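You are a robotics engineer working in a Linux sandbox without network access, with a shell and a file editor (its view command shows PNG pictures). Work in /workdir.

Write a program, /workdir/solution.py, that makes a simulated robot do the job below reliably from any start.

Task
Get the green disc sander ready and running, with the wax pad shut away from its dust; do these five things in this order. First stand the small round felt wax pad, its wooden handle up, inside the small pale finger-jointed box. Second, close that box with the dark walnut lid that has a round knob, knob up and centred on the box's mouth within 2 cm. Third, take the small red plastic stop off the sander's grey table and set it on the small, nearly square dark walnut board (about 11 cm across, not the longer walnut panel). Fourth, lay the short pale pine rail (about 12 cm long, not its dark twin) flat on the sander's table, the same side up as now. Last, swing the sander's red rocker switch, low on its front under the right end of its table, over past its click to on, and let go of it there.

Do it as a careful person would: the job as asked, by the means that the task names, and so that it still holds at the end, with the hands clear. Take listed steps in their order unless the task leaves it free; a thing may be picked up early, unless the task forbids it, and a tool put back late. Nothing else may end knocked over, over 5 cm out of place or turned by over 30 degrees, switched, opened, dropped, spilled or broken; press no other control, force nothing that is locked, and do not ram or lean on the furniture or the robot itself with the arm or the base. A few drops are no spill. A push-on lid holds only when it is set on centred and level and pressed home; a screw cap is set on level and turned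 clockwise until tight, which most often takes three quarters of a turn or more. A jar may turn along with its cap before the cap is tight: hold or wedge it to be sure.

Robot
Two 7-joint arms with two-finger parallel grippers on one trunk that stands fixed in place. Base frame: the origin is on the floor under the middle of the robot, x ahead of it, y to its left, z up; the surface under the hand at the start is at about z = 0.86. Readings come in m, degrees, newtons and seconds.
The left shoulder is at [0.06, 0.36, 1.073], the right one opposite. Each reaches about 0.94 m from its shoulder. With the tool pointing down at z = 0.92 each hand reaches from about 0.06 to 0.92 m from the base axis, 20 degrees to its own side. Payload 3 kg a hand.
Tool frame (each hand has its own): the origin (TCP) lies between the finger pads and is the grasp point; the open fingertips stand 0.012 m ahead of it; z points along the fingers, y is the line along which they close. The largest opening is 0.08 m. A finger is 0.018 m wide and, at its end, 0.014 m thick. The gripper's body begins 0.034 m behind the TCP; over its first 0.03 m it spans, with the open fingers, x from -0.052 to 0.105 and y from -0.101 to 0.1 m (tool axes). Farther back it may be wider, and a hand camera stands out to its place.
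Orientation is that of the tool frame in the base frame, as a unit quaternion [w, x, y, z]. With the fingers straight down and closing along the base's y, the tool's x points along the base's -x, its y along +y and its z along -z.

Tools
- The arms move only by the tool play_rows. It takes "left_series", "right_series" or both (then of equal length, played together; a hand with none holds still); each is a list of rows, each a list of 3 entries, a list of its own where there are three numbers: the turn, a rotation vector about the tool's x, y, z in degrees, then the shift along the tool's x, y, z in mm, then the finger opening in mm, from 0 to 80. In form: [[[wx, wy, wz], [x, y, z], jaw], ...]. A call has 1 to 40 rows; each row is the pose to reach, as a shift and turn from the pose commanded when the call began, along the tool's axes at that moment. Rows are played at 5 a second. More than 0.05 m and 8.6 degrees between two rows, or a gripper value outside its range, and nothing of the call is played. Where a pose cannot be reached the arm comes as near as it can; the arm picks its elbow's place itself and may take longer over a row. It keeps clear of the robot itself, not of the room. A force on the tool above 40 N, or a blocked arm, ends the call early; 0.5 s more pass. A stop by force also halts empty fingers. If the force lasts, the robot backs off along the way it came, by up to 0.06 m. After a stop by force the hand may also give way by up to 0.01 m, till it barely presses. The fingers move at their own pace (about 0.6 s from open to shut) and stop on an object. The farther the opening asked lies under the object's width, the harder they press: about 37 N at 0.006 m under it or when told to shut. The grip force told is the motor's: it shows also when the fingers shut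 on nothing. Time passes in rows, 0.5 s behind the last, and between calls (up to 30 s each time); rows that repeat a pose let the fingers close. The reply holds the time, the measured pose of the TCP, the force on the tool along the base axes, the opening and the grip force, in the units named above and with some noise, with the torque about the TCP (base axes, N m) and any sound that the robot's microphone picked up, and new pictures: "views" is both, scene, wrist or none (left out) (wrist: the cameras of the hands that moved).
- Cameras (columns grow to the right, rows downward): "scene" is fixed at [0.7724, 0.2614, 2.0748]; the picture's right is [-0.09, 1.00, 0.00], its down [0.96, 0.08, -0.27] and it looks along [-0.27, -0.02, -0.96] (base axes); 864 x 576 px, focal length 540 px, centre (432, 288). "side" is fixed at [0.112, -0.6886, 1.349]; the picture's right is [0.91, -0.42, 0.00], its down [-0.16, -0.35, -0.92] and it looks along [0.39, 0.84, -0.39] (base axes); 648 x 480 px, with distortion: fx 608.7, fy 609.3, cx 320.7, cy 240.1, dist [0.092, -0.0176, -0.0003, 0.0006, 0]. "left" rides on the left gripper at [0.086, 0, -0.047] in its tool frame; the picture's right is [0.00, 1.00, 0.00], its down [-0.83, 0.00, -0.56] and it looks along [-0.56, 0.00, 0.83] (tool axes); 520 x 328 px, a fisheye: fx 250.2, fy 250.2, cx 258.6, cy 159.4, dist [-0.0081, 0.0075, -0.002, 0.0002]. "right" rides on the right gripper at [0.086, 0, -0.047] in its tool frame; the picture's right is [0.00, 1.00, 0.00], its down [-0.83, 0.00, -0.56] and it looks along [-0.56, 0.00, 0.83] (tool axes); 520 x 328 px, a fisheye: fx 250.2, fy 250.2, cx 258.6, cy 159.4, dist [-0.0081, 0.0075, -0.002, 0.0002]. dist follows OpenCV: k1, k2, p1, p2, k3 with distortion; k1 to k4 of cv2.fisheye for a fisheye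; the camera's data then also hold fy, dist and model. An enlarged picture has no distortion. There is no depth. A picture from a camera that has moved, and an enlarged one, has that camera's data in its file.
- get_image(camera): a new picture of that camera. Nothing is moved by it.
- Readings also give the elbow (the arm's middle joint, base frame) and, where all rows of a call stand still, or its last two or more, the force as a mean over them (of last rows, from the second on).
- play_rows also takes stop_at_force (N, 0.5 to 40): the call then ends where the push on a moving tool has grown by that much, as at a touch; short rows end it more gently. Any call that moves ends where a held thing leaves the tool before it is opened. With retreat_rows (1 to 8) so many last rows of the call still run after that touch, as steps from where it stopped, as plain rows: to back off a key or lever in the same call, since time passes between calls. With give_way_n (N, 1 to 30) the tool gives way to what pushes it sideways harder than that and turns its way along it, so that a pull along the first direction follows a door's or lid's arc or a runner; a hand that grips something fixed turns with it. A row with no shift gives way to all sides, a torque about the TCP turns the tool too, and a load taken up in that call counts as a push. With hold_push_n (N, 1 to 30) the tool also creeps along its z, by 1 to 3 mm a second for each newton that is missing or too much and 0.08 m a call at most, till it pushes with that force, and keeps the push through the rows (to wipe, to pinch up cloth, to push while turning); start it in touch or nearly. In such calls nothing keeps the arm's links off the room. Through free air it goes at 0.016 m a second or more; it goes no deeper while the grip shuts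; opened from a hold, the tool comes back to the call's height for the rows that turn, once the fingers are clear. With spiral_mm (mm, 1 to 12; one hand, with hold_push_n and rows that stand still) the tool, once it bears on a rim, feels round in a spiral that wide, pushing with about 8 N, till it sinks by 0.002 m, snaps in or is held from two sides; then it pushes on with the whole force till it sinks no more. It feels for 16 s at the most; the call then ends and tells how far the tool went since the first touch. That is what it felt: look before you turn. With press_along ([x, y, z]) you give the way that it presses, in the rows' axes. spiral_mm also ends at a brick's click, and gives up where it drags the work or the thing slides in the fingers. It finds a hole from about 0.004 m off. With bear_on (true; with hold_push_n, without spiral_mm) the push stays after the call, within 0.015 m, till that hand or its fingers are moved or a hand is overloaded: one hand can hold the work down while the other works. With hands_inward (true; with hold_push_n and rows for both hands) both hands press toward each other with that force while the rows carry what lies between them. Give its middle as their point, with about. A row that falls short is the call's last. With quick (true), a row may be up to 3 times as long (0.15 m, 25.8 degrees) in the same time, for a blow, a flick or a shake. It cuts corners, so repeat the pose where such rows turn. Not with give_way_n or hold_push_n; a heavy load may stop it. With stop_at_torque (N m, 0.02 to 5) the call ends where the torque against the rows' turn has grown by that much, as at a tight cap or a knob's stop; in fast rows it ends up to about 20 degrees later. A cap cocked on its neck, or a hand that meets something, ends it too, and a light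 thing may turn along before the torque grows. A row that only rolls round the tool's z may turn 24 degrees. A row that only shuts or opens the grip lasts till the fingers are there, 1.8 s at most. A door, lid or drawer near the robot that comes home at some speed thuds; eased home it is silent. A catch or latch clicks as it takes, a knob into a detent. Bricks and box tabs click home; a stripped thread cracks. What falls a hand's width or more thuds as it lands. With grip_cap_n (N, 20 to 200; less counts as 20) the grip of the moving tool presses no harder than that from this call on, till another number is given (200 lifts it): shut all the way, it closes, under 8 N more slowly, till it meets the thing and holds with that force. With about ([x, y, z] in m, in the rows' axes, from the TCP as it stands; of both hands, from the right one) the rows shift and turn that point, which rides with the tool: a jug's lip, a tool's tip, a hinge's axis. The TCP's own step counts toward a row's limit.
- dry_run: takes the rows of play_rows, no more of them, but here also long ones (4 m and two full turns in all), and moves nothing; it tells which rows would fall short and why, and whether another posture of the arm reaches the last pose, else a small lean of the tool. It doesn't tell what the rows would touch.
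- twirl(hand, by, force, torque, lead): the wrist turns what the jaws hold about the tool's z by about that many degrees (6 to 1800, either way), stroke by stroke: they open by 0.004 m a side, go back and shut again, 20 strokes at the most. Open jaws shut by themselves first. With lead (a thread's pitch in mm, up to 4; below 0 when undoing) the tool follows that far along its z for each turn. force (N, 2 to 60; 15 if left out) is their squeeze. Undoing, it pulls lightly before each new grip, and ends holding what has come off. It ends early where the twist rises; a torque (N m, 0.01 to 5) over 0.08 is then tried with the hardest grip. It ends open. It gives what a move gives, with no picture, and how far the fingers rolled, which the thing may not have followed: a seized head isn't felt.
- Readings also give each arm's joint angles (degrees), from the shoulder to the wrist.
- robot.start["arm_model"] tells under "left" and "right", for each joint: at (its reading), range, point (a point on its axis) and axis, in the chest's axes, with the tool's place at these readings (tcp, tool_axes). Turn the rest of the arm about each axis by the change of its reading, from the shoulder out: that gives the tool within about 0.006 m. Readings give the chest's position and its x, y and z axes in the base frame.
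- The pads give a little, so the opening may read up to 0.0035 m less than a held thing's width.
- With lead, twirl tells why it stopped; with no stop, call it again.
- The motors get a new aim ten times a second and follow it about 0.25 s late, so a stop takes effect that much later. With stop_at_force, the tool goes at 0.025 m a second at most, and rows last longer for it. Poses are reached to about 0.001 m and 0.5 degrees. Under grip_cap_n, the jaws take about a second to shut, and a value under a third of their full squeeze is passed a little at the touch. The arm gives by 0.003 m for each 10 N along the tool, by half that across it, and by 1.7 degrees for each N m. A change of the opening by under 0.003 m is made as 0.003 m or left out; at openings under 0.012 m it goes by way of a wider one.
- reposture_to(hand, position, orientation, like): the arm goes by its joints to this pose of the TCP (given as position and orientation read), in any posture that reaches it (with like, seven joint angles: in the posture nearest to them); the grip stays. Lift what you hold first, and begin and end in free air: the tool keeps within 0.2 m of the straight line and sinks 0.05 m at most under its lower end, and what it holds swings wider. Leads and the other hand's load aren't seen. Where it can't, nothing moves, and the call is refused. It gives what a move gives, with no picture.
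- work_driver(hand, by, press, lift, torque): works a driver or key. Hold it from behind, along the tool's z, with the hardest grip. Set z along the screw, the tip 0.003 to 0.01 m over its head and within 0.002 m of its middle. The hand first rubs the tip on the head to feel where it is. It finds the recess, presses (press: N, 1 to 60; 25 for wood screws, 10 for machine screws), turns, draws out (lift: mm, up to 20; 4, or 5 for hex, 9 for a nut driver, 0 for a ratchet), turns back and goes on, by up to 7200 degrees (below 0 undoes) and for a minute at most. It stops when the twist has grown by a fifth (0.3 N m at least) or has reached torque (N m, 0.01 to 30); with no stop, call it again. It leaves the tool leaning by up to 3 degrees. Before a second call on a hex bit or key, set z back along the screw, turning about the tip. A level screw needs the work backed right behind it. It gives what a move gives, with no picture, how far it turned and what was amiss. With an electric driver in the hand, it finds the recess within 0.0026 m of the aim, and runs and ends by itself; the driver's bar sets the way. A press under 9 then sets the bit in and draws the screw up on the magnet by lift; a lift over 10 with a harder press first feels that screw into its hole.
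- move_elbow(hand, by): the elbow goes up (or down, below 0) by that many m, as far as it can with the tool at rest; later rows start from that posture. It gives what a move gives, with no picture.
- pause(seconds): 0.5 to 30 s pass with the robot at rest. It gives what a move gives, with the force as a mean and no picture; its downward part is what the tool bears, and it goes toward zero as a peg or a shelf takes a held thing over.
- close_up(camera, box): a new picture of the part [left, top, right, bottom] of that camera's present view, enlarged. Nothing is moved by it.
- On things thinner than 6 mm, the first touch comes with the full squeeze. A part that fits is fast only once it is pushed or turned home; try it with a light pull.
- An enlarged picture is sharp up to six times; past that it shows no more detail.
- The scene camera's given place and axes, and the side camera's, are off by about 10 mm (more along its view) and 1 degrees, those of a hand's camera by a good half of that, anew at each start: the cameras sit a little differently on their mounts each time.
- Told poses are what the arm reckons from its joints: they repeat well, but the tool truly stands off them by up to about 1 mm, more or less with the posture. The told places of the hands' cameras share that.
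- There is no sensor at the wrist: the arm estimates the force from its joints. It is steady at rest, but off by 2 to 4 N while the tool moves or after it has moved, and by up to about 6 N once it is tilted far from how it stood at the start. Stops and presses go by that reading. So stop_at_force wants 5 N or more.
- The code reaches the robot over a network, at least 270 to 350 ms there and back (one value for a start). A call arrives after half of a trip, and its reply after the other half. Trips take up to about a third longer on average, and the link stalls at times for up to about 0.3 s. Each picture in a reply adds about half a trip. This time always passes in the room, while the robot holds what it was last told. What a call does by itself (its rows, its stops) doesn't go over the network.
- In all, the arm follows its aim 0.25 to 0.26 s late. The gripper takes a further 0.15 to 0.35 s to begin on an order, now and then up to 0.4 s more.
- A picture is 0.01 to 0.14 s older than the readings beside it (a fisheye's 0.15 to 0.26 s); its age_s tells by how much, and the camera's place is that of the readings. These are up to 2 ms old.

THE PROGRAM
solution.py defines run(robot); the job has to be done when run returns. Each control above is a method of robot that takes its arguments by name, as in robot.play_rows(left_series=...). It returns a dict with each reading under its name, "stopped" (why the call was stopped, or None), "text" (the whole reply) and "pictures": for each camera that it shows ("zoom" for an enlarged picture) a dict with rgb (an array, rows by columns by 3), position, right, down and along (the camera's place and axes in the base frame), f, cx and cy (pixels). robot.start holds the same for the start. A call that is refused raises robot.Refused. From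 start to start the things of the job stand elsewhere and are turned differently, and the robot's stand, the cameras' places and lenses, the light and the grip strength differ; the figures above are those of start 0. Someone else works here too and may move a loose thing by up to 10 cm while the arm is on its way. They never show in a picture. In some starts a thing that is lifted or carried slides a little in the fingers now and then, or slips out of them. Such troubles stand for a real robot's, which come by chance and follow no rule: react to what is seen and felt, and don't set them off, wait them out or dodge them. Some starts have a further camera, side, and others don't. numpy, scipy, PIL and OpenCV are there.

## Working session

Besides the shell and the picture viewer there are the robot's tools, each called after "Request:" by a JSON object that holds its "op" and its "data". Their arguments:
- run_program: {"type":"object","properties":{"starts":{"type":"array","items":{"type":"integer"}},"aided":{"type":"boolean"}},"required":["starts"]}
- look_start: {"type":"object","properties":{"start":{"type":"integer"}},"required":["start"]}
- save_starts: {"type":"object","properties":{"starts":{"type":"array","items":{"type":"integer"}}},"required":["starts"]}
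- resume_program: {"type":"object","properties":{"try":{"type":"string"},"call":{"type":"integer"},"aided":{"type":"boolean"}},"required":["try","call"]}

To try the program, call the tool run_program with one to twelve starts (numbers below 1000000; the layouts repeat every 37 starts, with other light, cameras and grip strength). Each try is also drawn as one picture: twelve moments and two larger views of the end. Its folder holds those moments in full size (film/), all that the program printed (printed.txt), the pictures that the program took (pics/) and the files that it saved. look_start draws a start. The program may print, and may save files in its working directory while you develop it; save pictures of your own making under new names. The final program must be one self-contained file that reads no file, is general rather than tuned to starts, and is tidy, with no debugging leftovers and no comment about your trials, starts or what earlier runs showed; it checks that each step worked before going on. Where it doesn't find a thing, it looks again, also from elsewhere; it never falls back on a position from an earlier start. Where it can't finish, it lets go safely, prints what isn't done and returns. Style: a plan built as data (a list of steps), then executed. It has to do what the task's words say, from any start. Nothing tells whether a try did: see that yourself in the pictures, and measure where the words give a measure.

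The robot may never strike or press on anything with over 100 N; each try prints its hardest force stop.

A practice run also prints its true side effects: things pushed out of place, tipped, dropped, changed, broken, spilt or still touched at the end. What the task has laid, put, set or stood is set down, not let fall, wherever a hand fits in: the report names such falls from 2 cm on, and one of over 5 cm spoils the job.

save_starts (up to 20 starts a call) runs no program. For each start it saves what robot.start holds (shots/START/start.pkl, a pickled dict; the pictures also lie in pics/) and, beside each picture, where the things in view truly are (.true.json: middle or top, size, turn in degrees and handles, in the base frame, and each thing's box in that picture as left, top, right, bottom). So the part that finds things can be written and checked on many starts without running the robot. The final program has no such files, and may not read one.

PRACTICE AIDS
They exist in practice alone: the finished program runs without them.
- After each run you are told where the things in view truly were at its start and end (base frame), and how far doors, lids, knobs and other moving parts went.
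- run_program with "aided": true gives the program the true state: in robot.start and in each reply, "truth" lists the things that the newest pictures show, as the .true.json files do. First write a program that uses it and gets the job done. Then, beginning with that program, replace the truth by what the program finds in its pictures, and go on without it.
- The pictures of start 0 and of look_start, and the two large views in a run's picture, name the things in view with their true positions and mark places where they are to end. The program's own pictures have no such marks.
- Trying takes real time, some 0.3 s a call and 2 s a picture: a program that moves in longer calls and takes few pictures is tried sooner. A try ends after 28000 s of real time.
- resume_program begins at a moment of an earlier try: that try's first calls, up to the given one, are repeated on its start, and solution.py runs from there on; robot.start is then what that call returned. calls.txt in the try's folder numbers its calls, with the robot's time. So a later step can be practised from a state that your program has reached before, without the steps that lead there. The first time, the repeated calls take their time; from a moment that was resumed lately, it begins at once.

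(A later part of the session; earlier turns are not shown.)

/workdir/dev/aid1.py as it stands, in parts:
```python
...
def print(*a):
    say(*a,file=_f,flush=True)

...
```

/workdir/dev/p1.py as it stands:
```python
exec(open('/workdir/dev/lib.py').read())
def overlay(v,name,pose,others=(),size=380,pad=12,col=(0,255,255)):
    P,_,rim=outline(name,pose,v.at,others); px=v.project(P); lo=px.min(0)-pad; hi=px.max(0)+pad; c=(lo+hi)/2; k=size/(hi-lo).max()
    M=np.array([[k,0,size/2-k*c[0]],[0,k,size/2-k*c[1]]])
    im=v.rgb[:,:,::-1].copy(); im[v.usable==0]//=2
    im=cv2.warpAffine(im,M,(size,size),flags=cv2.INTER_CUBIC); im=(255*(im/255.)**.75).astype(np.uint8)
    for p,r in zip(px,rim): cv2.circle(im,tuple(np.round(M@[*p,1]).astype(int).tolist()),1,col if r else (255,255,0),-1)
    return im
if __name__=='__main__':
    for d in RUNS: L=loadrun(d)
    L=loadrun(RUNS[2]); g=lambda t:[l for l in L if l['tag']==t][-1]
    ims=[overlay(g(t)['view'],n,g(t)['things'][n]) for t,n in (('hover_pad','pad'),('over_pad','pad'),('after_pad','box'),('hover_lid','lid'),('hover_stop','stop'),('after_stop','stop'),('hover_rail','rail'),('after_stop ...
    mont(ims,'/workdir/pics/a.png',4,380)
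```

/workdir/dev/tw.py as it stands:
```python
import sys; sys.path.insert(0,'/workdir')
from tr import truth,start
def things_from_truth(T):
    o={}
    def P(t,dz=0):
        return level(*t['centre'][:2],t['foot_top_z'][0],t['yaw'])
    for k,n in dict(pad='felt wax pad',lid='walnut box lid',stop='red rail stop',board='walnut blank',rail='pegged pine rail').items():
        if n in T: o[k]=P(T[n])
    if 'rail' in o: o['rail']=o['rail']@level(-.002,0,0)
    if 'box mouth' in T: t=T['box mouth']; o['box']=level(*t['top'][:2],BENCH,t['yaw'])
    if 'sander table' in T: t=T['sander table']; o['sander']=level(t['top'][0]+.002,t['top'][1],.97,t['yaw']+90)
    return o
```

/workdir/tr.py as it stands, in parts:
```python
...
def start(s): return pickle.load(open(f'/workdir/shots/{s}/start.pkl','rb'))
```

```bash
cd /workdir; cat src/g_scene.py src/h_job.py dev/wrap.py dev/ed.py
```

```text
# ---------------------------------------------------------------- keeping track of the bench

# Where each hand's camera goes for an overview: x, y, z, and the tool's yaw and lean.
TOUR = {
    "right": [(0.56, -0.42, 1.28, 0, 8), (0.5, -0.22, 1.28, -60, 12), (0.38, -0.2, 1.16, 0, 20),
              (0.55, -0.05, 1.28, 25, 12), (0.45, -0.1, 1.28, 90, 20), (0.6, -0.12, 1.28, 160, 20)],
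    "left": [(0.58, 0.62, 1.28, 0, 8), (0.66, 0.42, 1.28, 25, -3), (0.5, 0.3, 1.28, 60, 12),
             (0.38, 0.3, 1.16, 0, 20), (0.62, 0.2, 1.28, -25, 5), (0.48, 0.42, 1.28, -90, 20),
             (0.66, 0.45, 1.28, -160, 20)],
}
FOUND, CONFIRMED = 0.45, 0.38


class Scene:
    """What the robot knows of the bench, and its ways to find out more."""

    def __init__(self, robot):
        readings = dict(robot.start)
        self.robot = robot
        self.arms = {side: Arm(robot, readings, side) for side in SIDES}
        self.mounts = {camera: np.zeros(6) for camera in ("scene", *SIDES)}
        self.things, self.clutter = {}, Clutter()
        self.doubted, self.fallen, self.cleared = set(), set(), set()
        self.tours = 0

    def room(self, name=None):
        return Room(self.things, self.clutter, name)

    def travel(self, arm, goal, name=None, grip=None):
        """Moves a hand, and the thing that it holds if any, through free air."""
        way = self.room(name).route(arm.side, arm.pose, goal, grip.width if grip else arm.jaw, grip)
        if way is None:
            raise Setback(f"the {arm.side} arm has no free way")
        arm.go(way[1:])

    def park(self, arm):
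        if np.linalg.norm(arm.pose.at - arm.rest.at) > 0.02:
            self.travel(arm, arm.rest)
            arm.ease_posture()

    def take(self, side):
        """Returns an arm to work with, after getting the other out of its way."""
        for arm in self.arms.values():
            if arm.side != side:
                self.park(arm)
        self.arms[side].jaw = OPEN
        return self.arms[side]

    def view(self, camera):
        picture = self.robot.get_image(camera=camera)["pictures"][camera]
        if camera not in self.arms:
            return View(camera, picture, self.mounts[camera])
        arm = self.arms[camera]
        hand = arm.pose.place(np.vstack([finger_skin(round(arm.width, 3)), PALM_FACE]))
        return View(camera, picture, self.mounts[camera], hand)

    def views_from(self, side, poses):
        arm, views = self.take(side), []
        for pose in poses:
            with contextlib.suppress(Setback):
                self.travel(arm, pose)
                views.append(self.view(side))
        return views

    def tour(self):
        """Views of the whole bench; each tour takes them from other places."""
        offset = np.array([-0.04, 0.05 * (-1) ** self.tours, 0.03]) * min(self.tours, 1)
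        self.tours += 1
        views = []
        for side, stops in TOUR.items():
            views += self.views_from(side, [sighting(eye + offset, yaw, lean) for *eye, yaw, lean in stops])
        self.take("right")
        return views + [self.view("scene")]

    def survey(self):
        """Calibrates the cameras, finds the things of the job and maps the rest."""
        views = self.tour()
        self.mounts |= calibrate(views, WORKSPACE)
        relief = Relief(views, WORKSPACE)
        for name, floor in FLOORS.items():
            merit, pose = relief.standing(name, floor, solids_of(self.things))
            if pose is not None:
                self.things[name] = pose
            if merit < FOUND:
                self.doubted.add(name)
        self.clutter.measure(views, self.things)

    def searches(self, name):
        """Yields reliefs to look for a thing in: around where it was, then of the whole bench."""
        if name in self.things:
            x, y, z = self.things[name].at
            target = np.array([x, y, BENCH if name in self.fallen else min(z, BENCH + 0.07)])
            poses = {side: viewpoints(self.room(), side, target) for side in SIDES}
            side = max(SIDES, key=lambda side: len(poses[side]) - 3 * np.linalg.norm(self.arms[side].pose.at - target))
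            if len(views := self.views_from(side, poses[side])) > 1:
                yield Relief(views, Grid(target - 0.18, target + 0.18, 0.002))
        yield Relief(self.tour(), WORKSPACE)

    def locate(self, name):
        old, others = self.things.get(name), solids_of(self.things, [name])
        for relief in self.searches(name):
            merit = 0.0
            if name not in self.fallen and (old is None or old.tilt < 5):
                merit, pose = relief.standing(name, FLOORS[name] if old is None else foot(name, old), others)
            if merit < FOUND + 0.1 and name in FALLEN_UPS:
                merit, pose = relief.fallen(name, others)
            if merit > FOUND:
                if old is not None and np.linalg.norm(pose.at - old.at) < 0.005:
                    self.cleared.add(name)
                self.things[name] = pose
                self.doubted.discard(name)
                self.fallen.discard(name)
                return
        raise Setback(f"the {name} is nowhere to be seen")

    def settle_doubts(self, names):
        for name in names:
            if name in self.doubted:
                self.locate(name)

    def confirm(self, arm, name):
        """Insists that a hand's camera shows a thing where it is believed to be, unless a closer
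        look has just cleared the same doubt."""
        if name in self.cleared:
            self.cleared.discard(name)
            return
        merit, offset = shows(self.view(arm.side), name, self.things[name], solids_of(self.things, [name]))
        if merit < CONFIRMED or offset > 0.006:
            self.doubted.add(name)
            raise Setback(f"the {name} may not be where it was")

# ---------------------------------------------------------------- the job

ATTEMPTS = 7


@dataclass(frozen=True)
class Place:
    """A step that sets a thing down in or on a base. With `peek`, the hand first halts so far off
    the goal, for its camera to see the base past the thing."""
    what: str
    thing: str
    base: str
    holds: Callable
    goals: Callable
    done: Callable
    peek: float = 0.0
    plugs_in: bool = False
    any_side_up: bool = False

    def perform(self, scene):
        set_down, tried = False, []
        for _ in range(ATTEMPTS):
            try:
                scene.settle_doubts(["sander", self.base, self.thing])
                if set_down and self.done(scene.things):
                    return True
                set_down = False
                move, final = self.plan(scene, tried)
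                arm = scene.take(move.side)
                self.pick(scene, arm, move, tried)
                self.deliver(scene, arm, move, final, tried)
                set_down = final
                self.inspect(scene, arm, move, final)
            except Setback as setback:
                print(f"{self.what}: {setback}")
        return not scene.doubted & {self.thing, self.base} and self.done(scene.things)

    def plan(self, scene, tried):
        """The best move, and whether it ends at the goal. Where none does, the thing goes to a bare
        spot first, to be stood up there or gripped anew."""
        room, pose = scene.room(self.thing), scene.things[self.thing]
        options = [replace(grip, cost=grip.cost + 5 * sum(map(grip.resembles, tried)))
                   for grip in grips(self.thing, pose, self.holds(pose))]
        goals = self.goals(scene.things)
        bare = on_bare_bench(room, pose)
        as_it_lies = lying(self.thing, pose.axes[2])
        for places, lies, final in ((goals, [(Pose(np.zeros(3)), 0)], True),
                                    (bare, nearly_upright(self.thing, pose), False),
                                    (goals if self.any_side_up else bare, [(as_it_lies, 0)], self.any_side_up)):
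            ends = [(place @ lie, cost + more) for place, cost in places for lie, more in lies]
            for move in itertools.islice(transfers(room, pose, options, ends), 12):
                if room.route(move.side, move.lift[-1], move.lower[-1], move.grip.width, move.grip):
                    return move, final
        scene.doubted.add(self.thing)
        raise Setback(f"there is no way to grip the {self.thing}")

    def pick(self, scene, arm, move, tried):
        scene.travel(arm, move.lift[-1])
        scene.confirm(arm, self.thing)
        try:
            arm.set_jaw(move.grip.opening)
            arm.go(move.lift[-2::-1], 0.01, 12)
            arm.set_jaw(SHUT)
            if not arm.holds(move.grip):
                raise Setback(f"the fingers missed the {self.thing}")
        except Setback:
            tried.append(move.grip)
            scene.doubted.add(self.thing)
            arm.let_go(move.grip, move.lift)
            raise

    def deliver(self, scene, arm, move, final, tried):
        """Carries the held thing to its goal and sets it down; failing that, takes it back."""
        grip, way_up = move.grip, move.lift
        try:
            arm.go(move.lift[1:], 0.01)
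            way_up = []
            over = move.lower[-1]
            scene.travel(arm, over.shifted(-self.peek * over.axes[:, 0] * (1, 1, 0)), self.thing, grip)
            scene.things[self.thing] = arm.pose @ grip.tool.inverse()
            if final and self.base != "sander":
                scene.confirm(arm, self.base)
            way_up = move.lower
            arm.go([over])
            arm.set_down(grip, move.lower, final and self.plugs_in)
        except Setback:
            if way_up:
                tried.append(grip)
            if way_up is move.lower:
                scene.doubted.add(self.base)
            self.take_back(scene, arm, move, way_up)
            raise
        x, y, _ = arm.pose.at - move.lower[0].at
        scene.things[self.thing] = settled(self.thing, move.goal).shifted([x, y, 0])
        arm.let_go(grip, move.lower)

    def take_back(self, scene, arm, move, way_up):
        """Empties the hand after a setback, and notes where to look for the thing."""
        scene.doubted.add(self.thing)
        try:
            if not arm.holds(move.grip):
                raise Setback("the hand is empty")
            arm.withdraw(way_up)
            scene.travel(arm, move.lift[-1], self.thing, move.grip)
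            way_up = move.lift
            arm.set_down(move.grip, move.lift)
            scene.things[self.thing] = move.lift[0] @ move.grip.tool.inverse()
        except Setback:
            if arm.holds(move.grip):
                arm.follow([arm.pose.shifted(-0.25 * UP)], 0.004, 8)
            x, y, _ = arm.pose.at
            scene.things[self.thing] = level(x, y, BENCH)
            scene.fallen.add(self.thing)
        arm.let_go(move.grip, way_up)

    def inspect(self, scene, arm, move, final):
        scene.doubted.add(self.thing)
        scene.cleared.discard(self.thing)
        if move.goal.tilt > 5:
            scene.fallen.add(self.thing)
            return
        arm.jaw = OPEN
        arm.go([arm.pose.shifted(0.02 * UP)])
        scene.confirm(arm, self.thing)
        scene.doubted.discard(self.thing)


@dataclass(frozen=True)
class SwitchOn:
    """A step that pushes the sander's rocker over."""
    what: str

    def perform(self, scene):
        for attempt in range(3):
            try:
                scene.settle_doubts(["sander"])
                options = list(itertools.islice(presses(scene.room(), scene.things["sander"]), 2))
                if not options:
                    raise Setback("the switch is out of reach")
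                self.press(scene, *options[attempt % len(options)])
                return True
            except Setback as setback:
                print(f"{self.what}: {setback}")
                scene.doubted.add("sander")
        return False

    def press(self, scene, side, opening, stations):
        away, near, touching = stations
        arm, sander = scene.take(side), scene.things["sander"]
        scene.travel(arm, away)
        arm.set_jaw(opening)
        red_before, clicked = rocker_red(scene.view(side), sander), False
        try:
            arm.go([near], 0.01, 12)
            for depth in np.arange(0.001, 0.012, 0.002):
                stopped = arm.follow([touching.shifted(depth * sander.axes[:, 0])], 0.002, 12)
                clicked = arm.heard("click")
                if clicked or stopped:
                    break
            arm.follow([near], 0.004)
        finally:
            arm.follow([away], 0.01)
        if not clicked and rocker_red(scene.view(side), sander) < red_before + 0.05:
            raise Setback("the rocker has not gone over")


PLAN = [
    Place("stand the wax pad in the box", "pad", "box", pad_holds, in_box, pad_in_box),
    Place("close the box with its lid", "lid", "box", lid_holds, on_box, lid_on_box, peek=0.025, plugs_in=True),
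    Place("set the stop on the walnut board", "stop", "board", stop_holds, on_board, stop_on_board, any_side_up=True),
    Place("lay the pine rail on the sander's table", "rail", "sander", rail_holds, on_table, rail_on_table),
    SwitchOn("switch the sander on"),
]


def run(robot):
    scene, steps = Scene(robot), list(PLAN)
    try:
        scene.survey()
        while steps and steps[0].perform(scene):
            print(f"Done: {steps.pop(0).what}")
    except (Setback, robot.Refused) as trouble:
        print(f"Giving up: {trouble}")
    for step in steps:
        print(f"Not done: {step.what}")
    for arm in scene.arms.values():
        with contextlib.suppress(Setback, robot.Refused):
            scene.park(arm)


# ======== dev wrapper: logs truth, never feeds it to the program
import pickle,sys,time,traceback
_f=open('detail.txt','w'); LOG=[]
def log(*a): print(*a,file=_f,flush=True)
NAMES=dict(pad='felt wax pad',lid='walnut box lid',stop='red rail stop',board='walnut blank',rail='pegged pine rail',box='box mouth',sander='sander table')
TR={}
def tmid(k):
    t=TR.get(NAMES[k])
    if t is None: return None
    if k=='box': return np.array([*t['top'][:2],BENCH+.03]),t['yaw'],0
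    if k=='sander': return np.array([t['top'][0]+.002,t['top'][1],.97]),t['yaw']+90,0
    c=np.array(t['centre'])
    if k=='rail': c=c+turn('z',t['yaw'])@[-.002,0,0]
    return c,t['yaw'],t.get('tilt',0)
def err(k,p):
    t=tmid(k)
    if t is None or p is None: return None
    return f"{np.round((p.place(MIDDLES[k])-t[0])*1000,1).tolist()} y{wrap(p.yaw-t[1],SYMMETRY[k]):.1f} tilt{p.tilt:.0f}/{t[2]}"
class Proxy:
    def __init__(s,r): s.r=r; s.Refused=r.Refused; s.start={k:v for k,v in r.start.items() if k!='truth'}; s.t=0; s.tag=''; s.note(r.start); s.state={}
    def note(s,rep):
        seen=set()
        for t in rep.get('truth') or []:
            if t['name'] in seen: continue
            seen.add(t['name']); o=TR.get(t['name'])
            if o and 'centre' in t and 'centre' in o and t['name']!=NAMES.get(getattr(s,'held',None)) and np.linalg.norm(np.subtract(t['centre'],o['centre']))>.004: log('   TRUTH moved',t['name'],np.round(np.subtract(t['centre'],o['centre'])*1000),t.get('tilt'),'t',s.t)
            TR[t['name']]=t
    def __getattr__(s,n):
        if n=='held': return None
        def f(**a):
            if HOOK: HOOK(s,n,a)
            rep=getattr(s.r,n)(**a); s.t=rep.get('t',s.t); s.note(rep)
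            s.state.update({k:v for k,v in rep.items() if k not in('pictures','text')})
            if rep.get('stopped'):
                side='left' if 'left_series' in a else 'right'; log('   stop:',rep['stopped'][:75],a.get('stop_at_force'),rep.get(side+'_position'),rep.get(side+'_contact_force'),rep.get(side+'_width'))
            for l in rep['text'].splitlines():
                if l.startswith('heard'): log('   ',l)
            if 'spiral_mm' in a: log('   spiral',rep['text'][-200:].replace('\n','|'))
            if n=='get_image': c=a['camera']; LOG.append(dict(tag=s.tag,cam=c,pic=rep['pictures'][c],jaw=s.state.get(c+'_width',0),state=dict(s.state)))
            return {k:v for k,v in rep.items() if k!='truth'}
        return f
HOOK=None
def after(cls,name,fn,tag=None):
    o=getattr(cls,name) if cls else globals()[name]
    def w(*a,**k):
        t=time.time()
        if tag: P.tag=tag(*a) 
        try: r=o(*a,**k)
        except Setback as e: log('  ',name,'raised',e,'t',P.t); raise
        fn(r,time.time()-t,*a); return r
    setattr(cls,name,w) if cls else globals().__setitem__(name,w)
_run=run
def run(robot):
    global P; P=Proxy(robot); SC=[]
    def sv(r,dt,sc): SC.append(sc); log('survey',round(dt),'t',P.t,sc.doubted); pickle.dump(sc.mounts,open('mount.pkl','wb'))
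    after(Scene,'survey',sv,lambda s:'survey')
    after(Relief,'standing',lambda r,dt,s,n,*a:log('  standing',n,round(r[0],2),err(n,r[1]),len(s.views)))
    after(Relief,'fallen',lambda r,dt,s,n,*a:log('  fallen',n,round(r[0],2),err(n,r[1]),len(s.views),round(dt)))
    after(Scene,'locate',lambda r,dt,s,n:log('  located',n,'t',P.t),lambda s,n:'locate_'+n)
    after(None,'shows',lambda r,dt,v,n,p,o:log('  shows',P.tag,n,round(r[0],2),round(r[1]*1000,1),err(n,p)))
    def pl(r,dt,st,*a): m=r[0]; log('plan',st.thing,m.side,round(m.cost,1),angles(m.side,m.lift[0]).round(),angles(m.side,m.lower[0]).round(),'w',round(m.grip.width*1000),'final',r[1],'tilt',round(m.goal.tilt),round(dt,1),'t',P.t)
    after(Place,'plan',pl)
    def pk(r,dt,st,sc,arm,m,*a): P.held=st.thing; P.cur=(st,arm,m); log('  picked',arm.width,'t',P.t)
    after(Place,'pick',pk,lambda st,*a:'hover_'+st.thing)
    after(Place,'deliver',lambda *a:None,lambda st,*a:'over_'+st.thing)
    osd=Arm.set_down
    def sd(arm,grip,way,*a):
        if P.held=='rail': P.get_image(camera=arm.side)
        log('  inhand',err(P.held,arm.pose@grip.tool.inverse()),arm.width)
        try: osd(arm,grip,way,*a)
        finally: log('  down',np.round((arm.pose.at-way[0].at)*1000,1),'t',P.t)
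    Arm.set_down=sd
    after(Place,'inspect',lambda *a:setattr(P,'held',None),lambda st,*a:'after_'+st.thing)
    after(None,'rocker_red',lambda r,*a:log('  red',round(float(r),3),TR.get('sander switch',{}).get('now')))
    after(SwitchOn,'press',lambda r,dt,st,sc,side,op,S:log('pressed',side,op,angles(side,S[2]).round(),round(float(rocker_red(sc.view(side),sc.things['sander'])),3)),lambda *a:'switch')
    try: _run(P); log('end t',P.t)
    except Exception: log(traceback.format_exc()); raise
    finally: pickle.dump(LOG,open('log.pkl','wb'))
cur=None; s=None
def edit(f):
    global s,cur
    if cur: open(cur,'w').write(s)
    cur=f and '/workdir/'+f; s=open(cur).read() if f else None
def sub(a,b):
    global s
    assert s.count(a)==1,(s.count(a),a); s=s.replace(a,b)
def cut(a,b,new):
    global s
    i=s.index(a); j=s.index(b,i); s=s[:i]+new+s[j:]
```

```bash
cd /workdir; cat src/[a-y]_*.py > solution.py; python3 -c "import ast;ast.parse(open('solution.py').read())"; cat dev/lib.py; cat dev/p8.py; cat dev/sum.py
```

```text
import sys,pickle,glob,time; sys.path.insert(0,'/workdir/dev')
from mont import mont
for _f in sorted(glob.glob('/workdir/src/[a-y]_*.py')): exec(compile(open(_f).read(),_f,'exec'))
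CAM_AX=np.array([[0,1,0],[-.8267,0,-.5626],[-.5626,0,.8267]]).T
def mkview(c,p,opening=.08,mount=np.zeros(6)):
    hid=np.zeros((0,3))
    if c in('left','right'):
        A=np.array([p['right'],p['down'],p['along']]).T; R=A@CAM_AX.T
        hid=Pose(np.array(p['position'])-R@[.086,0,-.047],R).place(np.r_[finger_skin(round(opening,3)),PALM_FACE])
    return View(c,p,mount,hid)

import os
exec(open('/workdir/dev/tw.py').read())
def tdict(L):
    T={}
    for t in L: T.setdefault(t['name'],t)
    return T
def loadrun(d):
    L=pickle.load(open(d+'/log.pkl','rb'))
    if not os.path.exists(d+'/mount.pkl'):
        V=[mkview(l['cam'],l['pic'],l['jaw']) for l in L if l['tag']=='survey']
        t=time.time(); m=calibrate(V,WORKSPACE); n=0; print(d,n,round(time.time()-t,1),{c:(np.round(v[:3]*1000,1).tolist(),np.round(np.degrees(v[3:]),2).tolist()) for c,v in m.items() if c!='scene'})
        pickle.dump(m,open(d+'/mount.pkl','wb'))
    m=pickle.load(open(d+'/mount.pkl','rb'))
    for l in L:
        l['view']=mkview(l['cam'],l['pic'],l['jaw'],m[l['cam']]); l['T']=tdict(l['state']['truth']); l['things']=things_from_truth(l['T'])
    return L
RUNS=sorted(d for d in glob.glob('/workdir/runs/0*') if d.split('/')[-1][:3] in('009','010'))
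exec(open('/workdir/dev/lib.py').read()); exec(open('/workdir/dev/p1.py').read().split('\n',1)[1].split("if __name__")[0])
ims=[]
for d in sorted(glob.glob('/workdir/runs/012*')):
    if not os.path.exists(d+'/log.pkl'): continue
    L=loadrun(d); s=int(d.split('start')[1]); th=things_from_truth(truth(s))
    for l in L:
        th.update(l['things'])
        if l['tag']!='over_lid': continue
        v=l['view']; A=v.told_axes@CAM_AX.T; hand=Pose(v.told_at-A@CAMERA,A); t=time.time()
        F=[fit('lid',th['lid'].shifted([.001,0,z]),[v],[],HOVER,(.003,.0015,.001)) for z in (.007,.004,.001,-.002,-.005)]
        lid,q1=max(F,key=lambda f:f[1]); ot=solids_of(th|{'lid':lid},['box'])
        box,q2=fit('box',th['box'].shifted([-.001,.002,0]),[v],ot,SLIDE,(.003,.0015,.001))
        e1=(lid.at-th['lid'].at)*1000; e2=(box.at-th['box'].at)*1000
        print(s,angles(l['cam'],hand).round()[:2],[round(float(f[1]),2) for f in F],f'| {q2:.2f} {(e1-e2).round(1)} {wrap(lid.yaw-th["lid"].yaw-box.yaw+th["box"].yaw,180):.1f}',round(colour_match('box',box,[v],ot),2),round(time.time()-t,1))
        if s in(22,23,26): ims+=[v.rgb[:,:,::-1].copy()]
mont(ims[:3],'/workdir/pics/a.png',3,300)
import sys,glob,re
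for d in sorted(glob.glob(f'/workdir/runs/{sys.argv[1]}_*'),key=lambda d:int(d.split('start')[1])):
    if len(sys.argv)>2 and d.split('start')[1] not in sys.argv[2:]: continue
    o=[]; L=open(d+'/detail.txt').read().split('\n'); st=[]; sh=[]
    for l in L:
        w=l.split()
        if not w: continue
        nums=lambda: [float(x) for x in re.findall(r'-?\d+\.?\d*',l[l.index('['):l.index(']')])] if '[' in l else [0]
        if w[0]=='standing' and w[-1] in('14','13') and len(st)<7: st.append((float(w[2]),max(map(abs,nums())),w[1]))
        elif w[0]=='shows':
            if float(w[3])<.44 or float(w[4])>4: o.append(l)
        elif w[0]=='plan':
            if float(w[3])>8 or 'False' in l: o.append(l)
        elif w[0]=='inhand':
            if max(map(abs,nums()))>3.5: o.append(l)
        elif w[0]=='down':
            if max(map(abs,nums()))>2: o.append(l)
        elif w[0]=='stop:':
            if 'changed by' not in l or ' 12 [' in l: o.append(l)
        elif w[0] in('survey','picked','red','heard:','located','end','spiral') or 'wood chip' in l: pass
        elif w[0]=='pressed':
            if float(w[-1])<.06 or w[2]!='0.0': o.append(l)
        else: o.append(l)
    print('==',d.split('/')[-1],'min merit',min(st)[::2],'max err',max(s[1] for s in st),L[-2][:20]); 
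    for l in o: print('   ',l.strip()[:170])
```

Request:
{"op": "run_program", "data": {"starts": [30,31]}}

```text
start 30: the program ran to its end; ended at 270 s after 104 calls; force stops 1, the hardest at 40 N; side effects: none; picture: runs/013_start30/film.png
truly, at the start (base frame, m): felt wax pad middle [0.507, 0.1, 0.885], turned 1.0 degrees; finger-jointed box top [0.7, 0.16, 0.865], turned -90.0 degrees; walnut box lid middle [0.338, 0.027, 0.877], turned -90.0 degrees; box mouth top [0.7, 0.16, 0.916], turned -90.0 degrees; red rail stop middle [0.766, 0.335, 0.985], turned -130.0 degrees; walnut blank middle [0.843, 0.646, 0.868], turned 50.0 degrees; pegged pine rail middle [0.682, 0.56, 0.871], turned -153.0 degrees; sander table top [0.746, 0.39, 0.97], turned -90.0 degrees; sander switch middle [0.793, 0.269, 0.908], turned to -11.0 degrees (shut -11.0, open 11.0); carver power button middle [0.555, 0.022, 0.911], slid to -0.0 (shut 0.0, open 0.002); head down button middle [0.532, -0.022, 0.911], slid to -0.0 (shut 0.0, open 0.002); head up button middle [0.575, -0.022, 0.911], slid to -0.0 (shut 0.0, open 0.002); carriage back button middle [0.532, -0.063, 0.911], slid to -0.0 (shut 0.0, open 0.002); carriage forward button middle [0.575, -0.063, 0.911], slid to -0.0 (shut 0.0, open 0.002); gantry return button middle [0.532, -0.104, 0.911], slid to -0.0 (shut 0.0, open 0.002); gantry away button middle [0.575, -0.104, 0.911], slid to -0.0 (shut 0.0, open 0.002)
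truly, at the end (base frame, m): felt wax pad middle [0.7, 0.158, 0.89], turned 10.0 degrees; walnut box lid middle [0.699, 0.158, 0.933], turned -91.0 degrees; box mouth top [0.699, 0.159, 0.916], turned -91.0 degrees; red rail stop middle [0.843, 0.645, 0.891], turned -160.0 degrees; walnut blank middle [0.843, 0.646, 0.868], turned 50.0 degrees; pegged pine rail middle [0.741, 0.429, 0.981], turned 105.0 degrees; sander table top [0.746, 0.39, 0.97], turned -90.0 degrees; sander switch middle [0.793, 0.269, 0.908], turned to 11.0 degrees (shut -11.0, open 11.0); oil dish middle [0.56, 0.68, 0.875], turned -82.0 degrees
truly, parts that move: sander switch turns from -11 (shut) to 11 (open) degrees: -11 at the start, -11 to 11 on the way, 11 at the end; carver power button slides from 0 (shut) to 2 (open) mm: -0 at the start, -0 to -0 on the way, -0 at the end; head down button slides from 0 (shut) to 2 (open) mm: -0 at the start, -0 to -0 on the way, -0 at the end; head up button slides from 0 (shut) to 2 (open) mm: -0 at the start, -0 to -0 on the way, -0 at the end; carriage back button slides from 0 (shut) to 2 (open) mm: -0 at the start, -0 to -0 on the way, -0 at the end; carriage forward button slides from 0 (shut) to 2 (open) mm: -0 at the start, -0 to -0 on the way, -0 at the end; gantry return button slides from 0 (shut) to 2 (open) mm: -0 at the start, -0 to -0 on the way, -0 at the end; gantry away button slides from 0 (shut) to 2 (open) mm: -0 at the start, -0 to -0 on the way, -0 at the end
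Done: stand the wax pad in the box
Done: close the box with its lid
Done: set the stop on the walnut board
Done: lay the pine rail on the sander's table
Done: switch the sander on

start 31: the program ran to its end; ended at 147 s after 61 calls; force stops 0; side effects: none; picture: runs/013_start31/film.png
truly, at the start (base frame, m): felt wax pad middle [0.411, 0.288, 0.885], turned -121.0 degrees; finger-jointed box top [0.7, 0.16, 0.865], turned -90.0 degrees; walnut box lid middle [0.443, 0.013, 0.877], turned -90.0 degrees; box mouth top [0.7, 0.16, 0.916], turned -90.0 degrees; red rail stop middle [0.728, 0.351, 0.985], turned 118.0 degrees; walnut blank middle [0.805, 0.596, 0.868], turned -32.0 degrees; pegged pine rail middle [0.643, 0.566, 0.871], turned -180.0 degrees; sander table top [0.746, 0.39, 0.97], turned -90.0 degrees; sander switch middle [0.793, 0.269, 0.908], turned to -11.0 degrees (shut -11.0, open 11.0); head down button middle [0.532, -0.022, 0.911], slid to -0.0 (shut 0.0, open 0.002); carriage back button middle [0.532, -0.063, 0.911], slid to -0.0 (shut 0.0, open 0.002); head up button middle [0.575, -0.022, 0.911], slid to -0.0 (shut 0.0, open 0.002); carriage forward button middle [0.575, -0.063, 0.911], slid to -0.0 (shut 0.0, open 0.002); carver power button middle [0.555, 0.022, 0.911], slid to -0.0 (shut 0.0, open 0.002); gantry return button middle [0.532, -0.104, 0.911], slid to -0.0 (shut 0.0, open 0.002); gantry away button middle [0.575, -0.104, 0.911], slid to -0.0 (shut 0.0, open 0.002)
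truly, at the end (base frame, m): felt wax pad middle [0.349, 0.326, 0.885], turned -115.0 degrees; finger-jointed box top [0.7, 0.16, 0.865], turned -90.0 degrees; walnut box lid middle [0.443, 0.013, 0.877], turned -90.0 degrees; box mouth top [0.7, 0.16, 0.916], turned -90.0 degrees; red rail stop middle [0.728, 0.351, 0.985], turned 118.0 degrees; walnut blank middle [0.805, 0.596, 0.868], turned -32.0 degrees; pegged pine rail middle [0.643, 0.566, 0.871], turned -180.0 degrees; sander table top [0.746, 0.39, 0.97], turned -90.0 degrees; sander switch middle [0.793, 0.269, 0.908], turned to -11.0 degrees (shut -11.0, open 11.0); wax tin lid middle [0.57, 0.31, 0.883], turned -80.0 degrees; wax tin middle [0.57, 0.31, 0.872], turned -80.0 degrees; oil dish middle [0.56, 0.68, 0.875], turned -82.0 degrees; pegged walnut rail middle [0.602, 0.465, 0.871], turned 7.0 degrees
truly, parts that move: sander switch turns from -11 (shut) to 11 (open) degrees: -11 at the start, -11 to -11 on the way, -11 at the end; head down button slides from 0 (shut) to 2 (open) mm: -0 at the start, -0 to -0 on the way, -0 at the end; carriage back button slides from 0 (shut) to 2 (open) mm: -0 at the start, -0 to -0 on the way, -0 at the end; head up button slides from 0 (shut) to 2 (open) mm: -0 at the start, -0 to -0 on the way, -0 at the end; carriage forward button slides from 0 (shut) to 2 (open) mm: -0 at the start, -0 to -0 on the way, -0 at the end; carver power button slides from 0 (shut) to 2 (open) mm: -0 at the start, -0 to -0 on the way, -0 at the end; gantry return button slides from 0 (shut) to 2 (open) mm: -0 at the start, -0 to -0 on the way, -0 at the end; gantry away button slides from 0 (shut) to 2 (open) mm: -0 at the start, -0 to -0 on the way, -0 at the end
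stand the wax pad in the box: the pad may not be where it was
stand the wax pad in the box: the pad may not be where it was
Giving up: row 1 steps farther than a row can; nothing moved
Not done: stand the wax pad in the box
Not done: close the box with its lid
Not done: set the stop on the walnut board
Not done: lay the pine rail on the sander's table
Not done: switch the sander on
```

```bash
cd /workdir/runs; ls 013_start31 013_start31/pics | head -60; cut -c1-260 013_start31/calls.txt | tail -32; grep -n -i "force\|stop" 013_start30/calls.txt | cut -c1-260 | head -40
```

```text
013_start31:
calls.txt
film
film.png
pics
printed.txt
solution.py

013_start31/pics:
000_left.json
000_left.png
000_right.json
000_right.png
000_scene.json
000_scene.png
000_side.json
000_side.png
004_right.json
004_right.png
006_right.json
006_right.png
009_right.json
009_right.png
011_right.json
011_right.png
014_right.json
014_right.png
016_right.json
016_right.png
021_left.json
021_left.png
024_left.json
024_left.png
027_left.json
027_left.png
029_left.json
029_left.png
032_left.json
032_left.png
034_left.json
034_left.png
037_left.json
037_left.png
041_scene.json
041_scene.png
044_left.json
044_left.png
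046_left.json
046_left.png
049_left.json
049_left.png
051_left.json
051_left.png
054_left.json
054_left.png
056_left.json
056_left.png
059_left.json
059_left.png
065_right.json
28 54.8 s play_rows
29 55.1 s get_image
30 60.5 s play_rows
31 62.3 s play_rows
32 62.6 s get_image
33 90.8 s play_rows
34 91.2 s get_image
35 93.4 s play_rows
36 93.7 s get_image
37 96.7 s play_rows
38 97.0 s get_image
39 99.2 s play_rows
40 99.5 s get_image
41 102.9 s play_rows
42 103.3 s get_image
43 107.5 s play_rows
44 107.8 s get_image
45 110.4 s play_rows
46 110.7 s get_image
47 118.2 s play_rows
48 123.5 s play_rows
49 126.5 s play_rows
50 126.8 s get_image
51 129.6 s play_rows
52 132.4 s play_rows
53 132.7 s get_image
54 137.5 s play_rows
55 137.8 s get_image
56 139.8 s play_rows
57 140.1 s get_image
58 145.0 s play_rows
59 146.4 s play_rows
```

View /workdir/runs/013_start31/film.png

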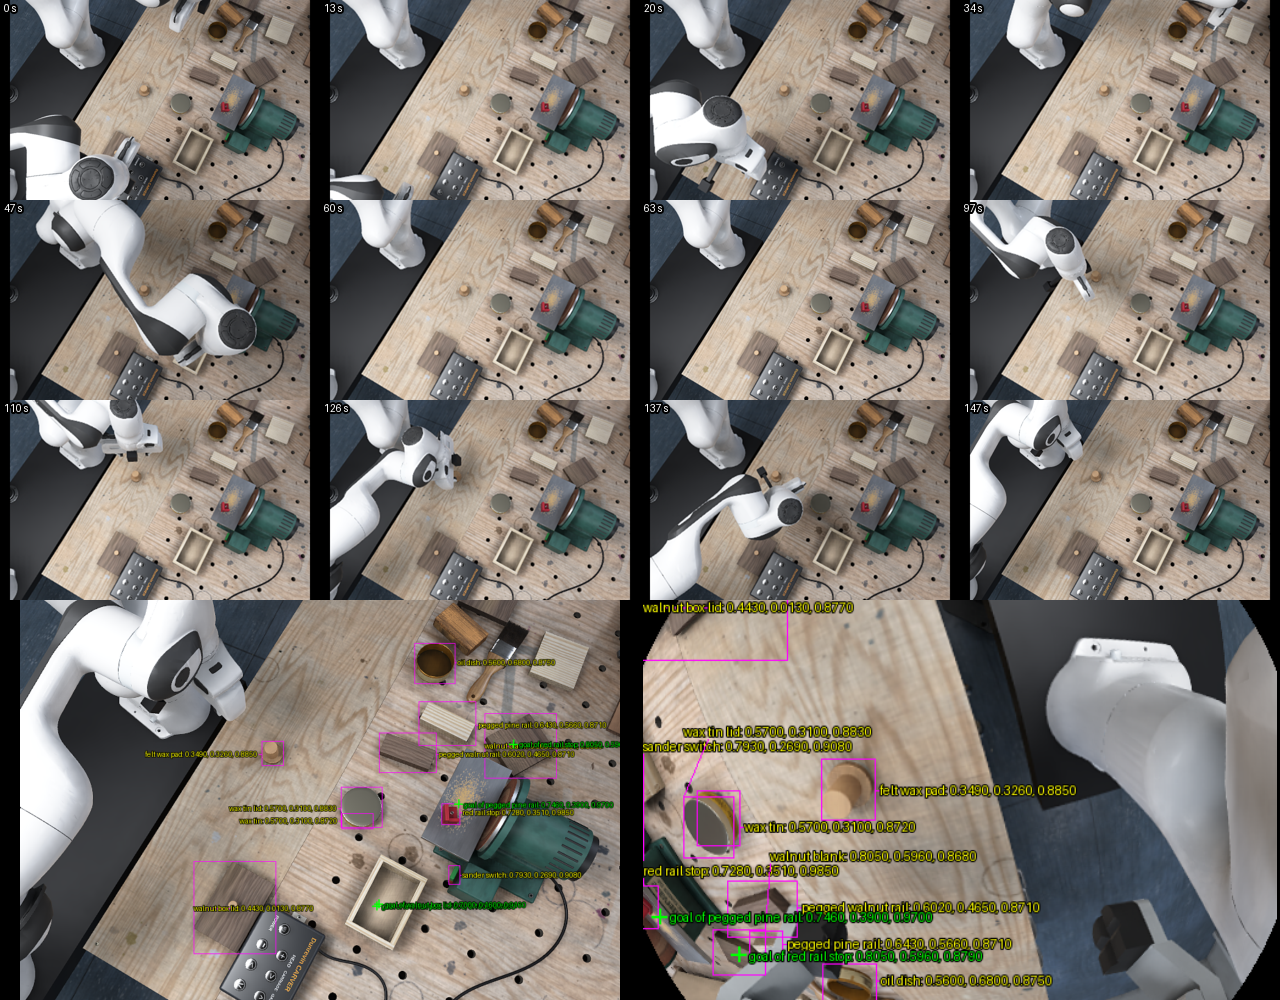

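```bash
cd /workdir; cat src/[a-y]_*.py dev/wrap.py > solution.py; cat runs/013_start30/printed.txt; cat runs/013_start30/calls.txt | cut -c1-200 | tr '\n' ';' | cut -c1-3000
```

```text
Done: stand the wax pad in the box
Done: close the box with its lid
Done: set the stop on the walnut board
Done: lay the pine rail on the sander's table
Done: switch the sander on
1 1.7 s play_rows;2 6.0 s play_rows;3 6.3 s get_image;4 9.5 s play_rows;5 9.9 s get_image;6 13.2 s play_rows;7 13.5 s get_image;8 16.8 s play_rows;9 17.2 s get_image;10 20.6 s play_rows;11 20.9 s get_image;12 24.4 s play_rows;13 24.7 s get_image;14 30.2 s play_rows;15 32.0 s play_rows;16 34.9 s play_rows;17 35.2 s get_image;18 37.9 s play_rows;19 38.2 s get_image;20 41.1 s play_rows;21 41.4 s get_image;22 44.6 s play_rows;23 45.0 s get_image;24 48.5 s play_rows;25 48.8 s get_image;26 52.4 s play_rows;27 52.8 s get_image;28 56.2 s play_rows;29 56.5 s get_image;30 62.0 s play_rows;31 63.8 s play_rows;32 64.2 s get_image;33 94.4 s play_rows;34 94.7 s get_image;35 96.8 s play_rows;36 101.1 s play_rows;37 103.0 s play_rows;38 105.6 s play_rows;39 108.1 s play_rows;40 108.5 s get_image;41 109.9 s play_rows;42 113.5 s play_rows;43 116.6 s play_rows;44 118.5 s play_rows;45 121.1 s play_rows;46 122.9 s play_rows;47 123.2 s get_image;48 127.3 s play_rows;49 127.7 s get_image;50 129.8 s play_rows;51 134.1 s play_rows;52 135.9 s play_rows;53 138.6 s play_rows;54 142.5 s play_rows;55 142.9 s get_image;56 144.3 s play_rows;57 146.8 s play_rows;58 149.0 s play_rows;59 155.9 s play_rows;60 157.8 s play_rows;61 159.8 s play_rows;62 161.6 s play_rows;63 161.9 s get_image;64 165.5 s play_rows;65 165.8 s get_image;66 167.8 s play_rows;67 170.7 s play_rows;68 172.6 s play_rows;69 174.6 s play_rows;70 178.5 s play_rows;71 178.8 s get_image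;72 180.3 s play_rows;73 183.5 s play_rows;74 186.9 s play_rows;75 188.8 s play_rows;76 191.3 s play_rows;77 192.6 s play_rows;78 192.9 s get_image;79 199.6 s play_rows;80 202.9 s play_rows;81 203.2 s get_image;82 205.1 s play_rows;83 209.7 s play_rows;84 212.1 s play_rows;85 215.4 s play_rows;86 220.9 s play_rows;87 225.4 s play_rows;88 226.7 s play_rows;89 229.2 s play_rows;90 232.2 s play_rows;91 233.9 s play_rows;92 235.9 s play_rows;93 237.2 s play_rows;94 237.6 s get_image;95 244.9 s play_rows;96 248.2 s play_rows;97 250.3 s play_rows;98 250.6 s get_image;99 256.3 s play_rows;100 258.4 s play_rows;101 259.8 s play_rows;102 261.5 s play_rows;103 264.9 s play_rows;104 269.7 s play_rows;
```

Request:
{"op": "run_program", "data": {"starts": [30,31], "aided": true}}

```text
start 30: the program ran to its end; ended at 318 s after 125 calls; force stops 0; side effects: none; picture: runs/014_start30/film.png
truly, at the start (base frame, m): felt wax pad middle [0.507, 0.1, 0.885], turned 1.0 degrees; finger-jointed box top [0.7, 0.16, 0.865], turned -90.0 degrees; walnut box lid middle [0.338, 0.027, 0.877], turned -90.0 degrees; box mouth top [0.7, 0.16, 0.916], turned -90.0 degrees; red rail stop middle [0.766, 0.335, 0.985], turned -130.0 degrees; walnut blank middle [0.843, 0.646, 0.868], turned 50.0 degrees; pegged pine rail middle [0.682, 0.56, 0.871], turned -153.0 degrees; sander table top [0.746, 0.39, 0.97], turned -90.0 degrees; sander switch middle [0.793, 0.269, 0.908], turned to -11.0 degrees (shut -11.0, open 11.0); carver power button middle [0.555, 0.022, 0.911], slid to -0.0 (shut 0.0, open 0.002); head down button middle [0.532, -0.022, 0.911], slid to -0.0 (shut 0.0, open 0.002); head up button middle [0.575, -0.022, 0.911], slid to -0.0 (shut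 0.0, open 0.002); carriage back button middle [0.532, -0.063, 0.911], slid to -0.0 (shut 0.0, open 0.002); carriage forward button middle [0.575, -0.063, 0.911], slid to -0.0 (shut 0.0, open 0.002); gantry return button middle [0.532, -0.104, 0.911], slid to -0.0 (shut 0.0, open 0.002); gantry away button middle [0.575, -0.104, 0.911], slid to -0.0 (shut 0.0, open 0.002)
truly, at the end (base frame, m): felt wax pad middle [0.703, 0.16, 0.89], turned 9.0 degrees; walnut box lid middle [0.701, 0.16, 0.933], turned -92.0 degrees; box mouth top [0.701, 0.161, 0.916], turned -92.0 degrees; red rail stop middle [0.843, 0.645, 0.891], turned -161.0 degrees; walnut blank middle [0.843, 0.646, 0.868], turned 50.0 degrees; pegged pine rail middle [0.74, 0.428, 0.981], turned 104.0 degrees; sander table top [0.746, 0.39, 0.97], turned -90.0 degrees; sander switch middle [0.793, 0.269, 0.908], turned to 10.9 degrees (shut -11.0, open 11.0); oil dish middle [0.56, 0.68, 0.875], turned -82.0 degrees
truly, parts that move: sander switch turns from -11 (shut) to 11 (open) degrees: -11 at the start, -11 to 10.9 on the way, 10.9 at the end; carver power button slides from 0 (shut) to 2 (open) mm: -0 at the start, -0 to -0 on the way, -0 at the end; head down button slides from 0 (shut) to 2 (open) mm: -0 at the start, -0 to -0 on the way, -0 at the end; head up button slides from 0 (shut) to 2 (open) mm: -0 at the start, -0 to -0 on the way, -0 at the end; carriage back button slides from 0 (shut) to 2 (open) mm: -0 at the start, -0 to -0 on the way, -0 at the end; carriage forward button slides from 0 (shut) to 2 (open) mm: -0 at the start, -0 to -0 on the way, -0 at the end; gantry return button slides from 0 (shut) to 2 (open) mm: -0 at the start, -0 to -0 on the way, -0 at the end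; gantry away button slides from 0 (shut) to 2 (open) mm: -0 at the start, -0 to -0 on the way, -0 at the end
Done: stand the wax pad in the box
close the box with its lid: the fingers missed the lid
Done: close the box with its lid
Done: set the stop on the walnut board
Done: lay the pine rail on the sander's table
Done: switch the sander on

start 31: the program ran to its end; ended at 317 s after 140 calls; force stops 0; side effects: none; picture: runs/014_start31/film.png
truly, at the start (base frame, m): felt wax pad middle [0.411, 0.288, 0.885], turned -121.0 degrees; finger-jointed box top [0.7, 0.16, 0.865], turned -90.0 degrees; walnut box lid middle [0.443, 0.013, 0.877], turned -90.0 degrees; box mouth top [0.7, 0.16, 0.916], turned -90.0 degrees; red rail stop middle [0.728, 0.351, 0.985], turned 118.0 degrees; walnut blank middle [0.805, 0.596, 0.868], turned -32.0 degrees; pegged pine rail middle [0.643, 0.566, 0.871], turned -180.0 degrees; sander table top [0.746, 0.39, 0.97], turned -90.0 degrees; sander switch middle [0.793, 0.269, 0.908], turned to -11.0 degrees (shut -11.0, open 11.0); head down button middle [0.532, -0.022, 0.911], slid to -0.0 (shut 0.0, open 0.002); carriage back button middle [0.532, -0.063, 0.911], slid to -0.0 (shut 0.0, open 0.002); head up button middle [0.575, -0.022, 0.911], slid to -0.0 (shut 0.0, open 0.002); carriage forward button middle [0.575, -0.063, 0.911], slid to -0.0 (shut 0.0, open 0.002); carver power button middle [0.555, 0.022, 0.911], slid to -0.0 (shut 0.0, open 0.002); gantry return button middle [0.532, -0.104, 0.911], slid to -0.0 (shut 0.0, open 0.002); gantry away button middle [0.575, -0.104, 0.911], slid to -0.0 (shut 0.0, open 0.002)
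truly, at the end (base frame, m): felt wax pad middle [0.7, 0.16, 0.89], turned -127.0 degrees; walnut box lid middle [0.7, 0.159, 0.935], turned -90.0 degrees; box mouth top [0.7, 0.16, 0.916], turned -90.0 degrees; red rail stop middle [0.805, 0.596, 0.891], turned 58.0 degrees; walnut blank middle [0.805, 0.596, 0.868], turned -32.0 degrees; pegged pine rail middle [0.745, 0.351, 0.981], turned -111.0 degrees; sander table top [0.746, 0.39, 0.97], turned -90.0 degrees; sander switch middle [0.793, 0.269, 0.908], turned to 11.0 degrees (shut -11.0, open 11.0); oil dish middle [0.56, 0.68, 0.875], turned -82.0 degrees
truly, parts that move: sander switch turns from -11 (shut) to 11 (open) degrees: -11 at the start, -11 to 11 on the way, 11 at the end; head down button slides from 0 (shut) to 2 (open) mm: -0 at the start, -0 to -0 on the way, -0 at the end; carriage back button slides from 0 (shut) to 2 (open) mm: -0 at the start, -0 to -0 on the way, -0 at the end; head up button slides from 0 (shut) to 2 (open) mm: -0 at the start, -0 to -0 on the way, -0 at the end; carriage forward button slides from 0 (shut) to 2 (open) mm: -0 at the start, -0 to -0 on the way, -0 at the end; carver power button slides from 0 (shut) to 2 (open) mm: -0 at the start, -0 to -0 on the way, -0 at the end; gantry return button slides from 0 (shut) to 2 (open) mm: -0 at the start, -0 to -0 on the way, -0 at the end; gantry away button slides from 0 (shut) to 2 (open) mm: -0 at the start, -0 to -0 on the way, -0 at the end
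Done: stand the wax pad in the box
close the box with its lid: the box may not be where it was
Done: close the box with its lid
Done: set the stop on the walnut board
Done: lay the pine rail on the sander's table
Done: switch the sander on
```

```bash
cd /workdir; python3 dev/sum.py 014; grep -n -B3 -A12 "missed" runs/014_start30/detail.txt | cut -c1-220 | head -50; cat > solution.py <<'E'
import pickle
def run(robot):
    print(robot.start['text'][:1500])
    for t in robot.start.get('truth') or []: print(t['name'],t.get('centre'),t.get('yaw'),t.get('tilt'))
    for c in ('left','right','scene'):
        r=robot.get_image(camera=c)
        for t in r.get('truth') or []:
            if 'rail' in t['name'] or 'pad' in t['name']: print(c,t['name'],t.get('centre'),t.get('yaw'),t.get('tilt'))
E
```

```text
== 014_start30 min merit (0.62, 'pad') max err 2.4 end t 318.2
    shows hover_pad pad 0.42 1.2 [0.7, -1.2, 0.0] y-0.1 tilt0/0
    TRUTH moved walnut box lid [  8. -80.   0.] 0 t 130.8
    pick raised the fingers missed the lid t 137.2
    standing lid 0.66 [1.0, -0.8, 0.0] y0.2 tilt0/0 6
    plan stop left 10.8 [ 19. -30.  -0.] [-10. -30.   0.] w 40 final True tilt 0 1.1 t 205.6
== 014_start31 min merit (0.53, 'pad') max err 1.4 end t 316.9
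    shows over_lid box 0.34 1.1 [-0.0, -1.3, 0.0] y-0.3 tilt0/0
    down [0.5 0.3 3.8] t 143.8
    deliver raised the box may not be where it was t 148.0
    standing box 0.65 [0.4, -1.0, 0.0] y-0.0 tilt0/0 6
    standing lid 0.63 [-0.2, -0.6, -0.0] y-0.1 tilt0/0 6
    shows hover_stop stop 0.42 1.3 [1.3, -1.4, -0.0] y-0.0 tilt0/0
    plan rail left 8.3 [ -0. -10.   0.] [ 69. -10.   0.] w 45 final True tilt 0 1.9 t 248.5
17-plan lid left 0.0 [-0.  0.  0.] [-0.  0.  0.] w 18 final True tilt 0 0.1 t 119.8
18-  shows hover_lid lid 0.71 0.4 [1.1, -1.0, 0.0] y-0.3 tilt0/0
19-   TRUTH moved walnut box lid [  8. -80.   0.] 0 t 130.8
20:   pick raised the fingers missed the lid t 137.2
21-  standing lid 0.66 [1.0, -0.8, 0.0] y0.2 tilt0/0 6
22-  located lid t 155.0
23-plan lid left 0.4 [-14.  10.  -0.] [-15.  10.   0.] w 18 final True tilt 0 0.2 t 155.0
24-  shows hover_lid lid 0.72 0.3 [1.0, -0.8, 0.0] y0.2 tilt0/0
25-  picked 0.0174 t 167.7
26-  shows over_lid box 0.53 1.0 [0.9, -1.5, 0.0] y-0.1 tilt0/0
27-  inhand [0.7, -0.6, -0.5] y0.7 tilt0/0 0.0174
28-   stop: stopped in row 7 (left hand): the force on the tool changed by as much as w 6 [0.7012, 0.1587, 0.9481] [-0.5, -1.4, 0.8] 0.0174
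29-   spiral  the tool's z of: [230.0, -120.0]|the left tool went since the first touch: [0.001, 0.0009, -0.0023]|chest position: [-0.0, 0.0, 1.0731]|chest axes: [[1.0, 0.0, 0.0], [0.0, 1.0, 0.0], [0.0, 0.0, 1.0]]
30-  down [ 1.5  1.4 -0.1] t 198.6
31-  shows after_lid lid 0.65 0.4 [1.4, -0.1, -0.0] y1.9 tilt0/0
32-plan stop left 10.8 [ 19. -30.  -0.] [-10. -30.   0.] w 40 final True tilt 0 1.1 t 205.6
```

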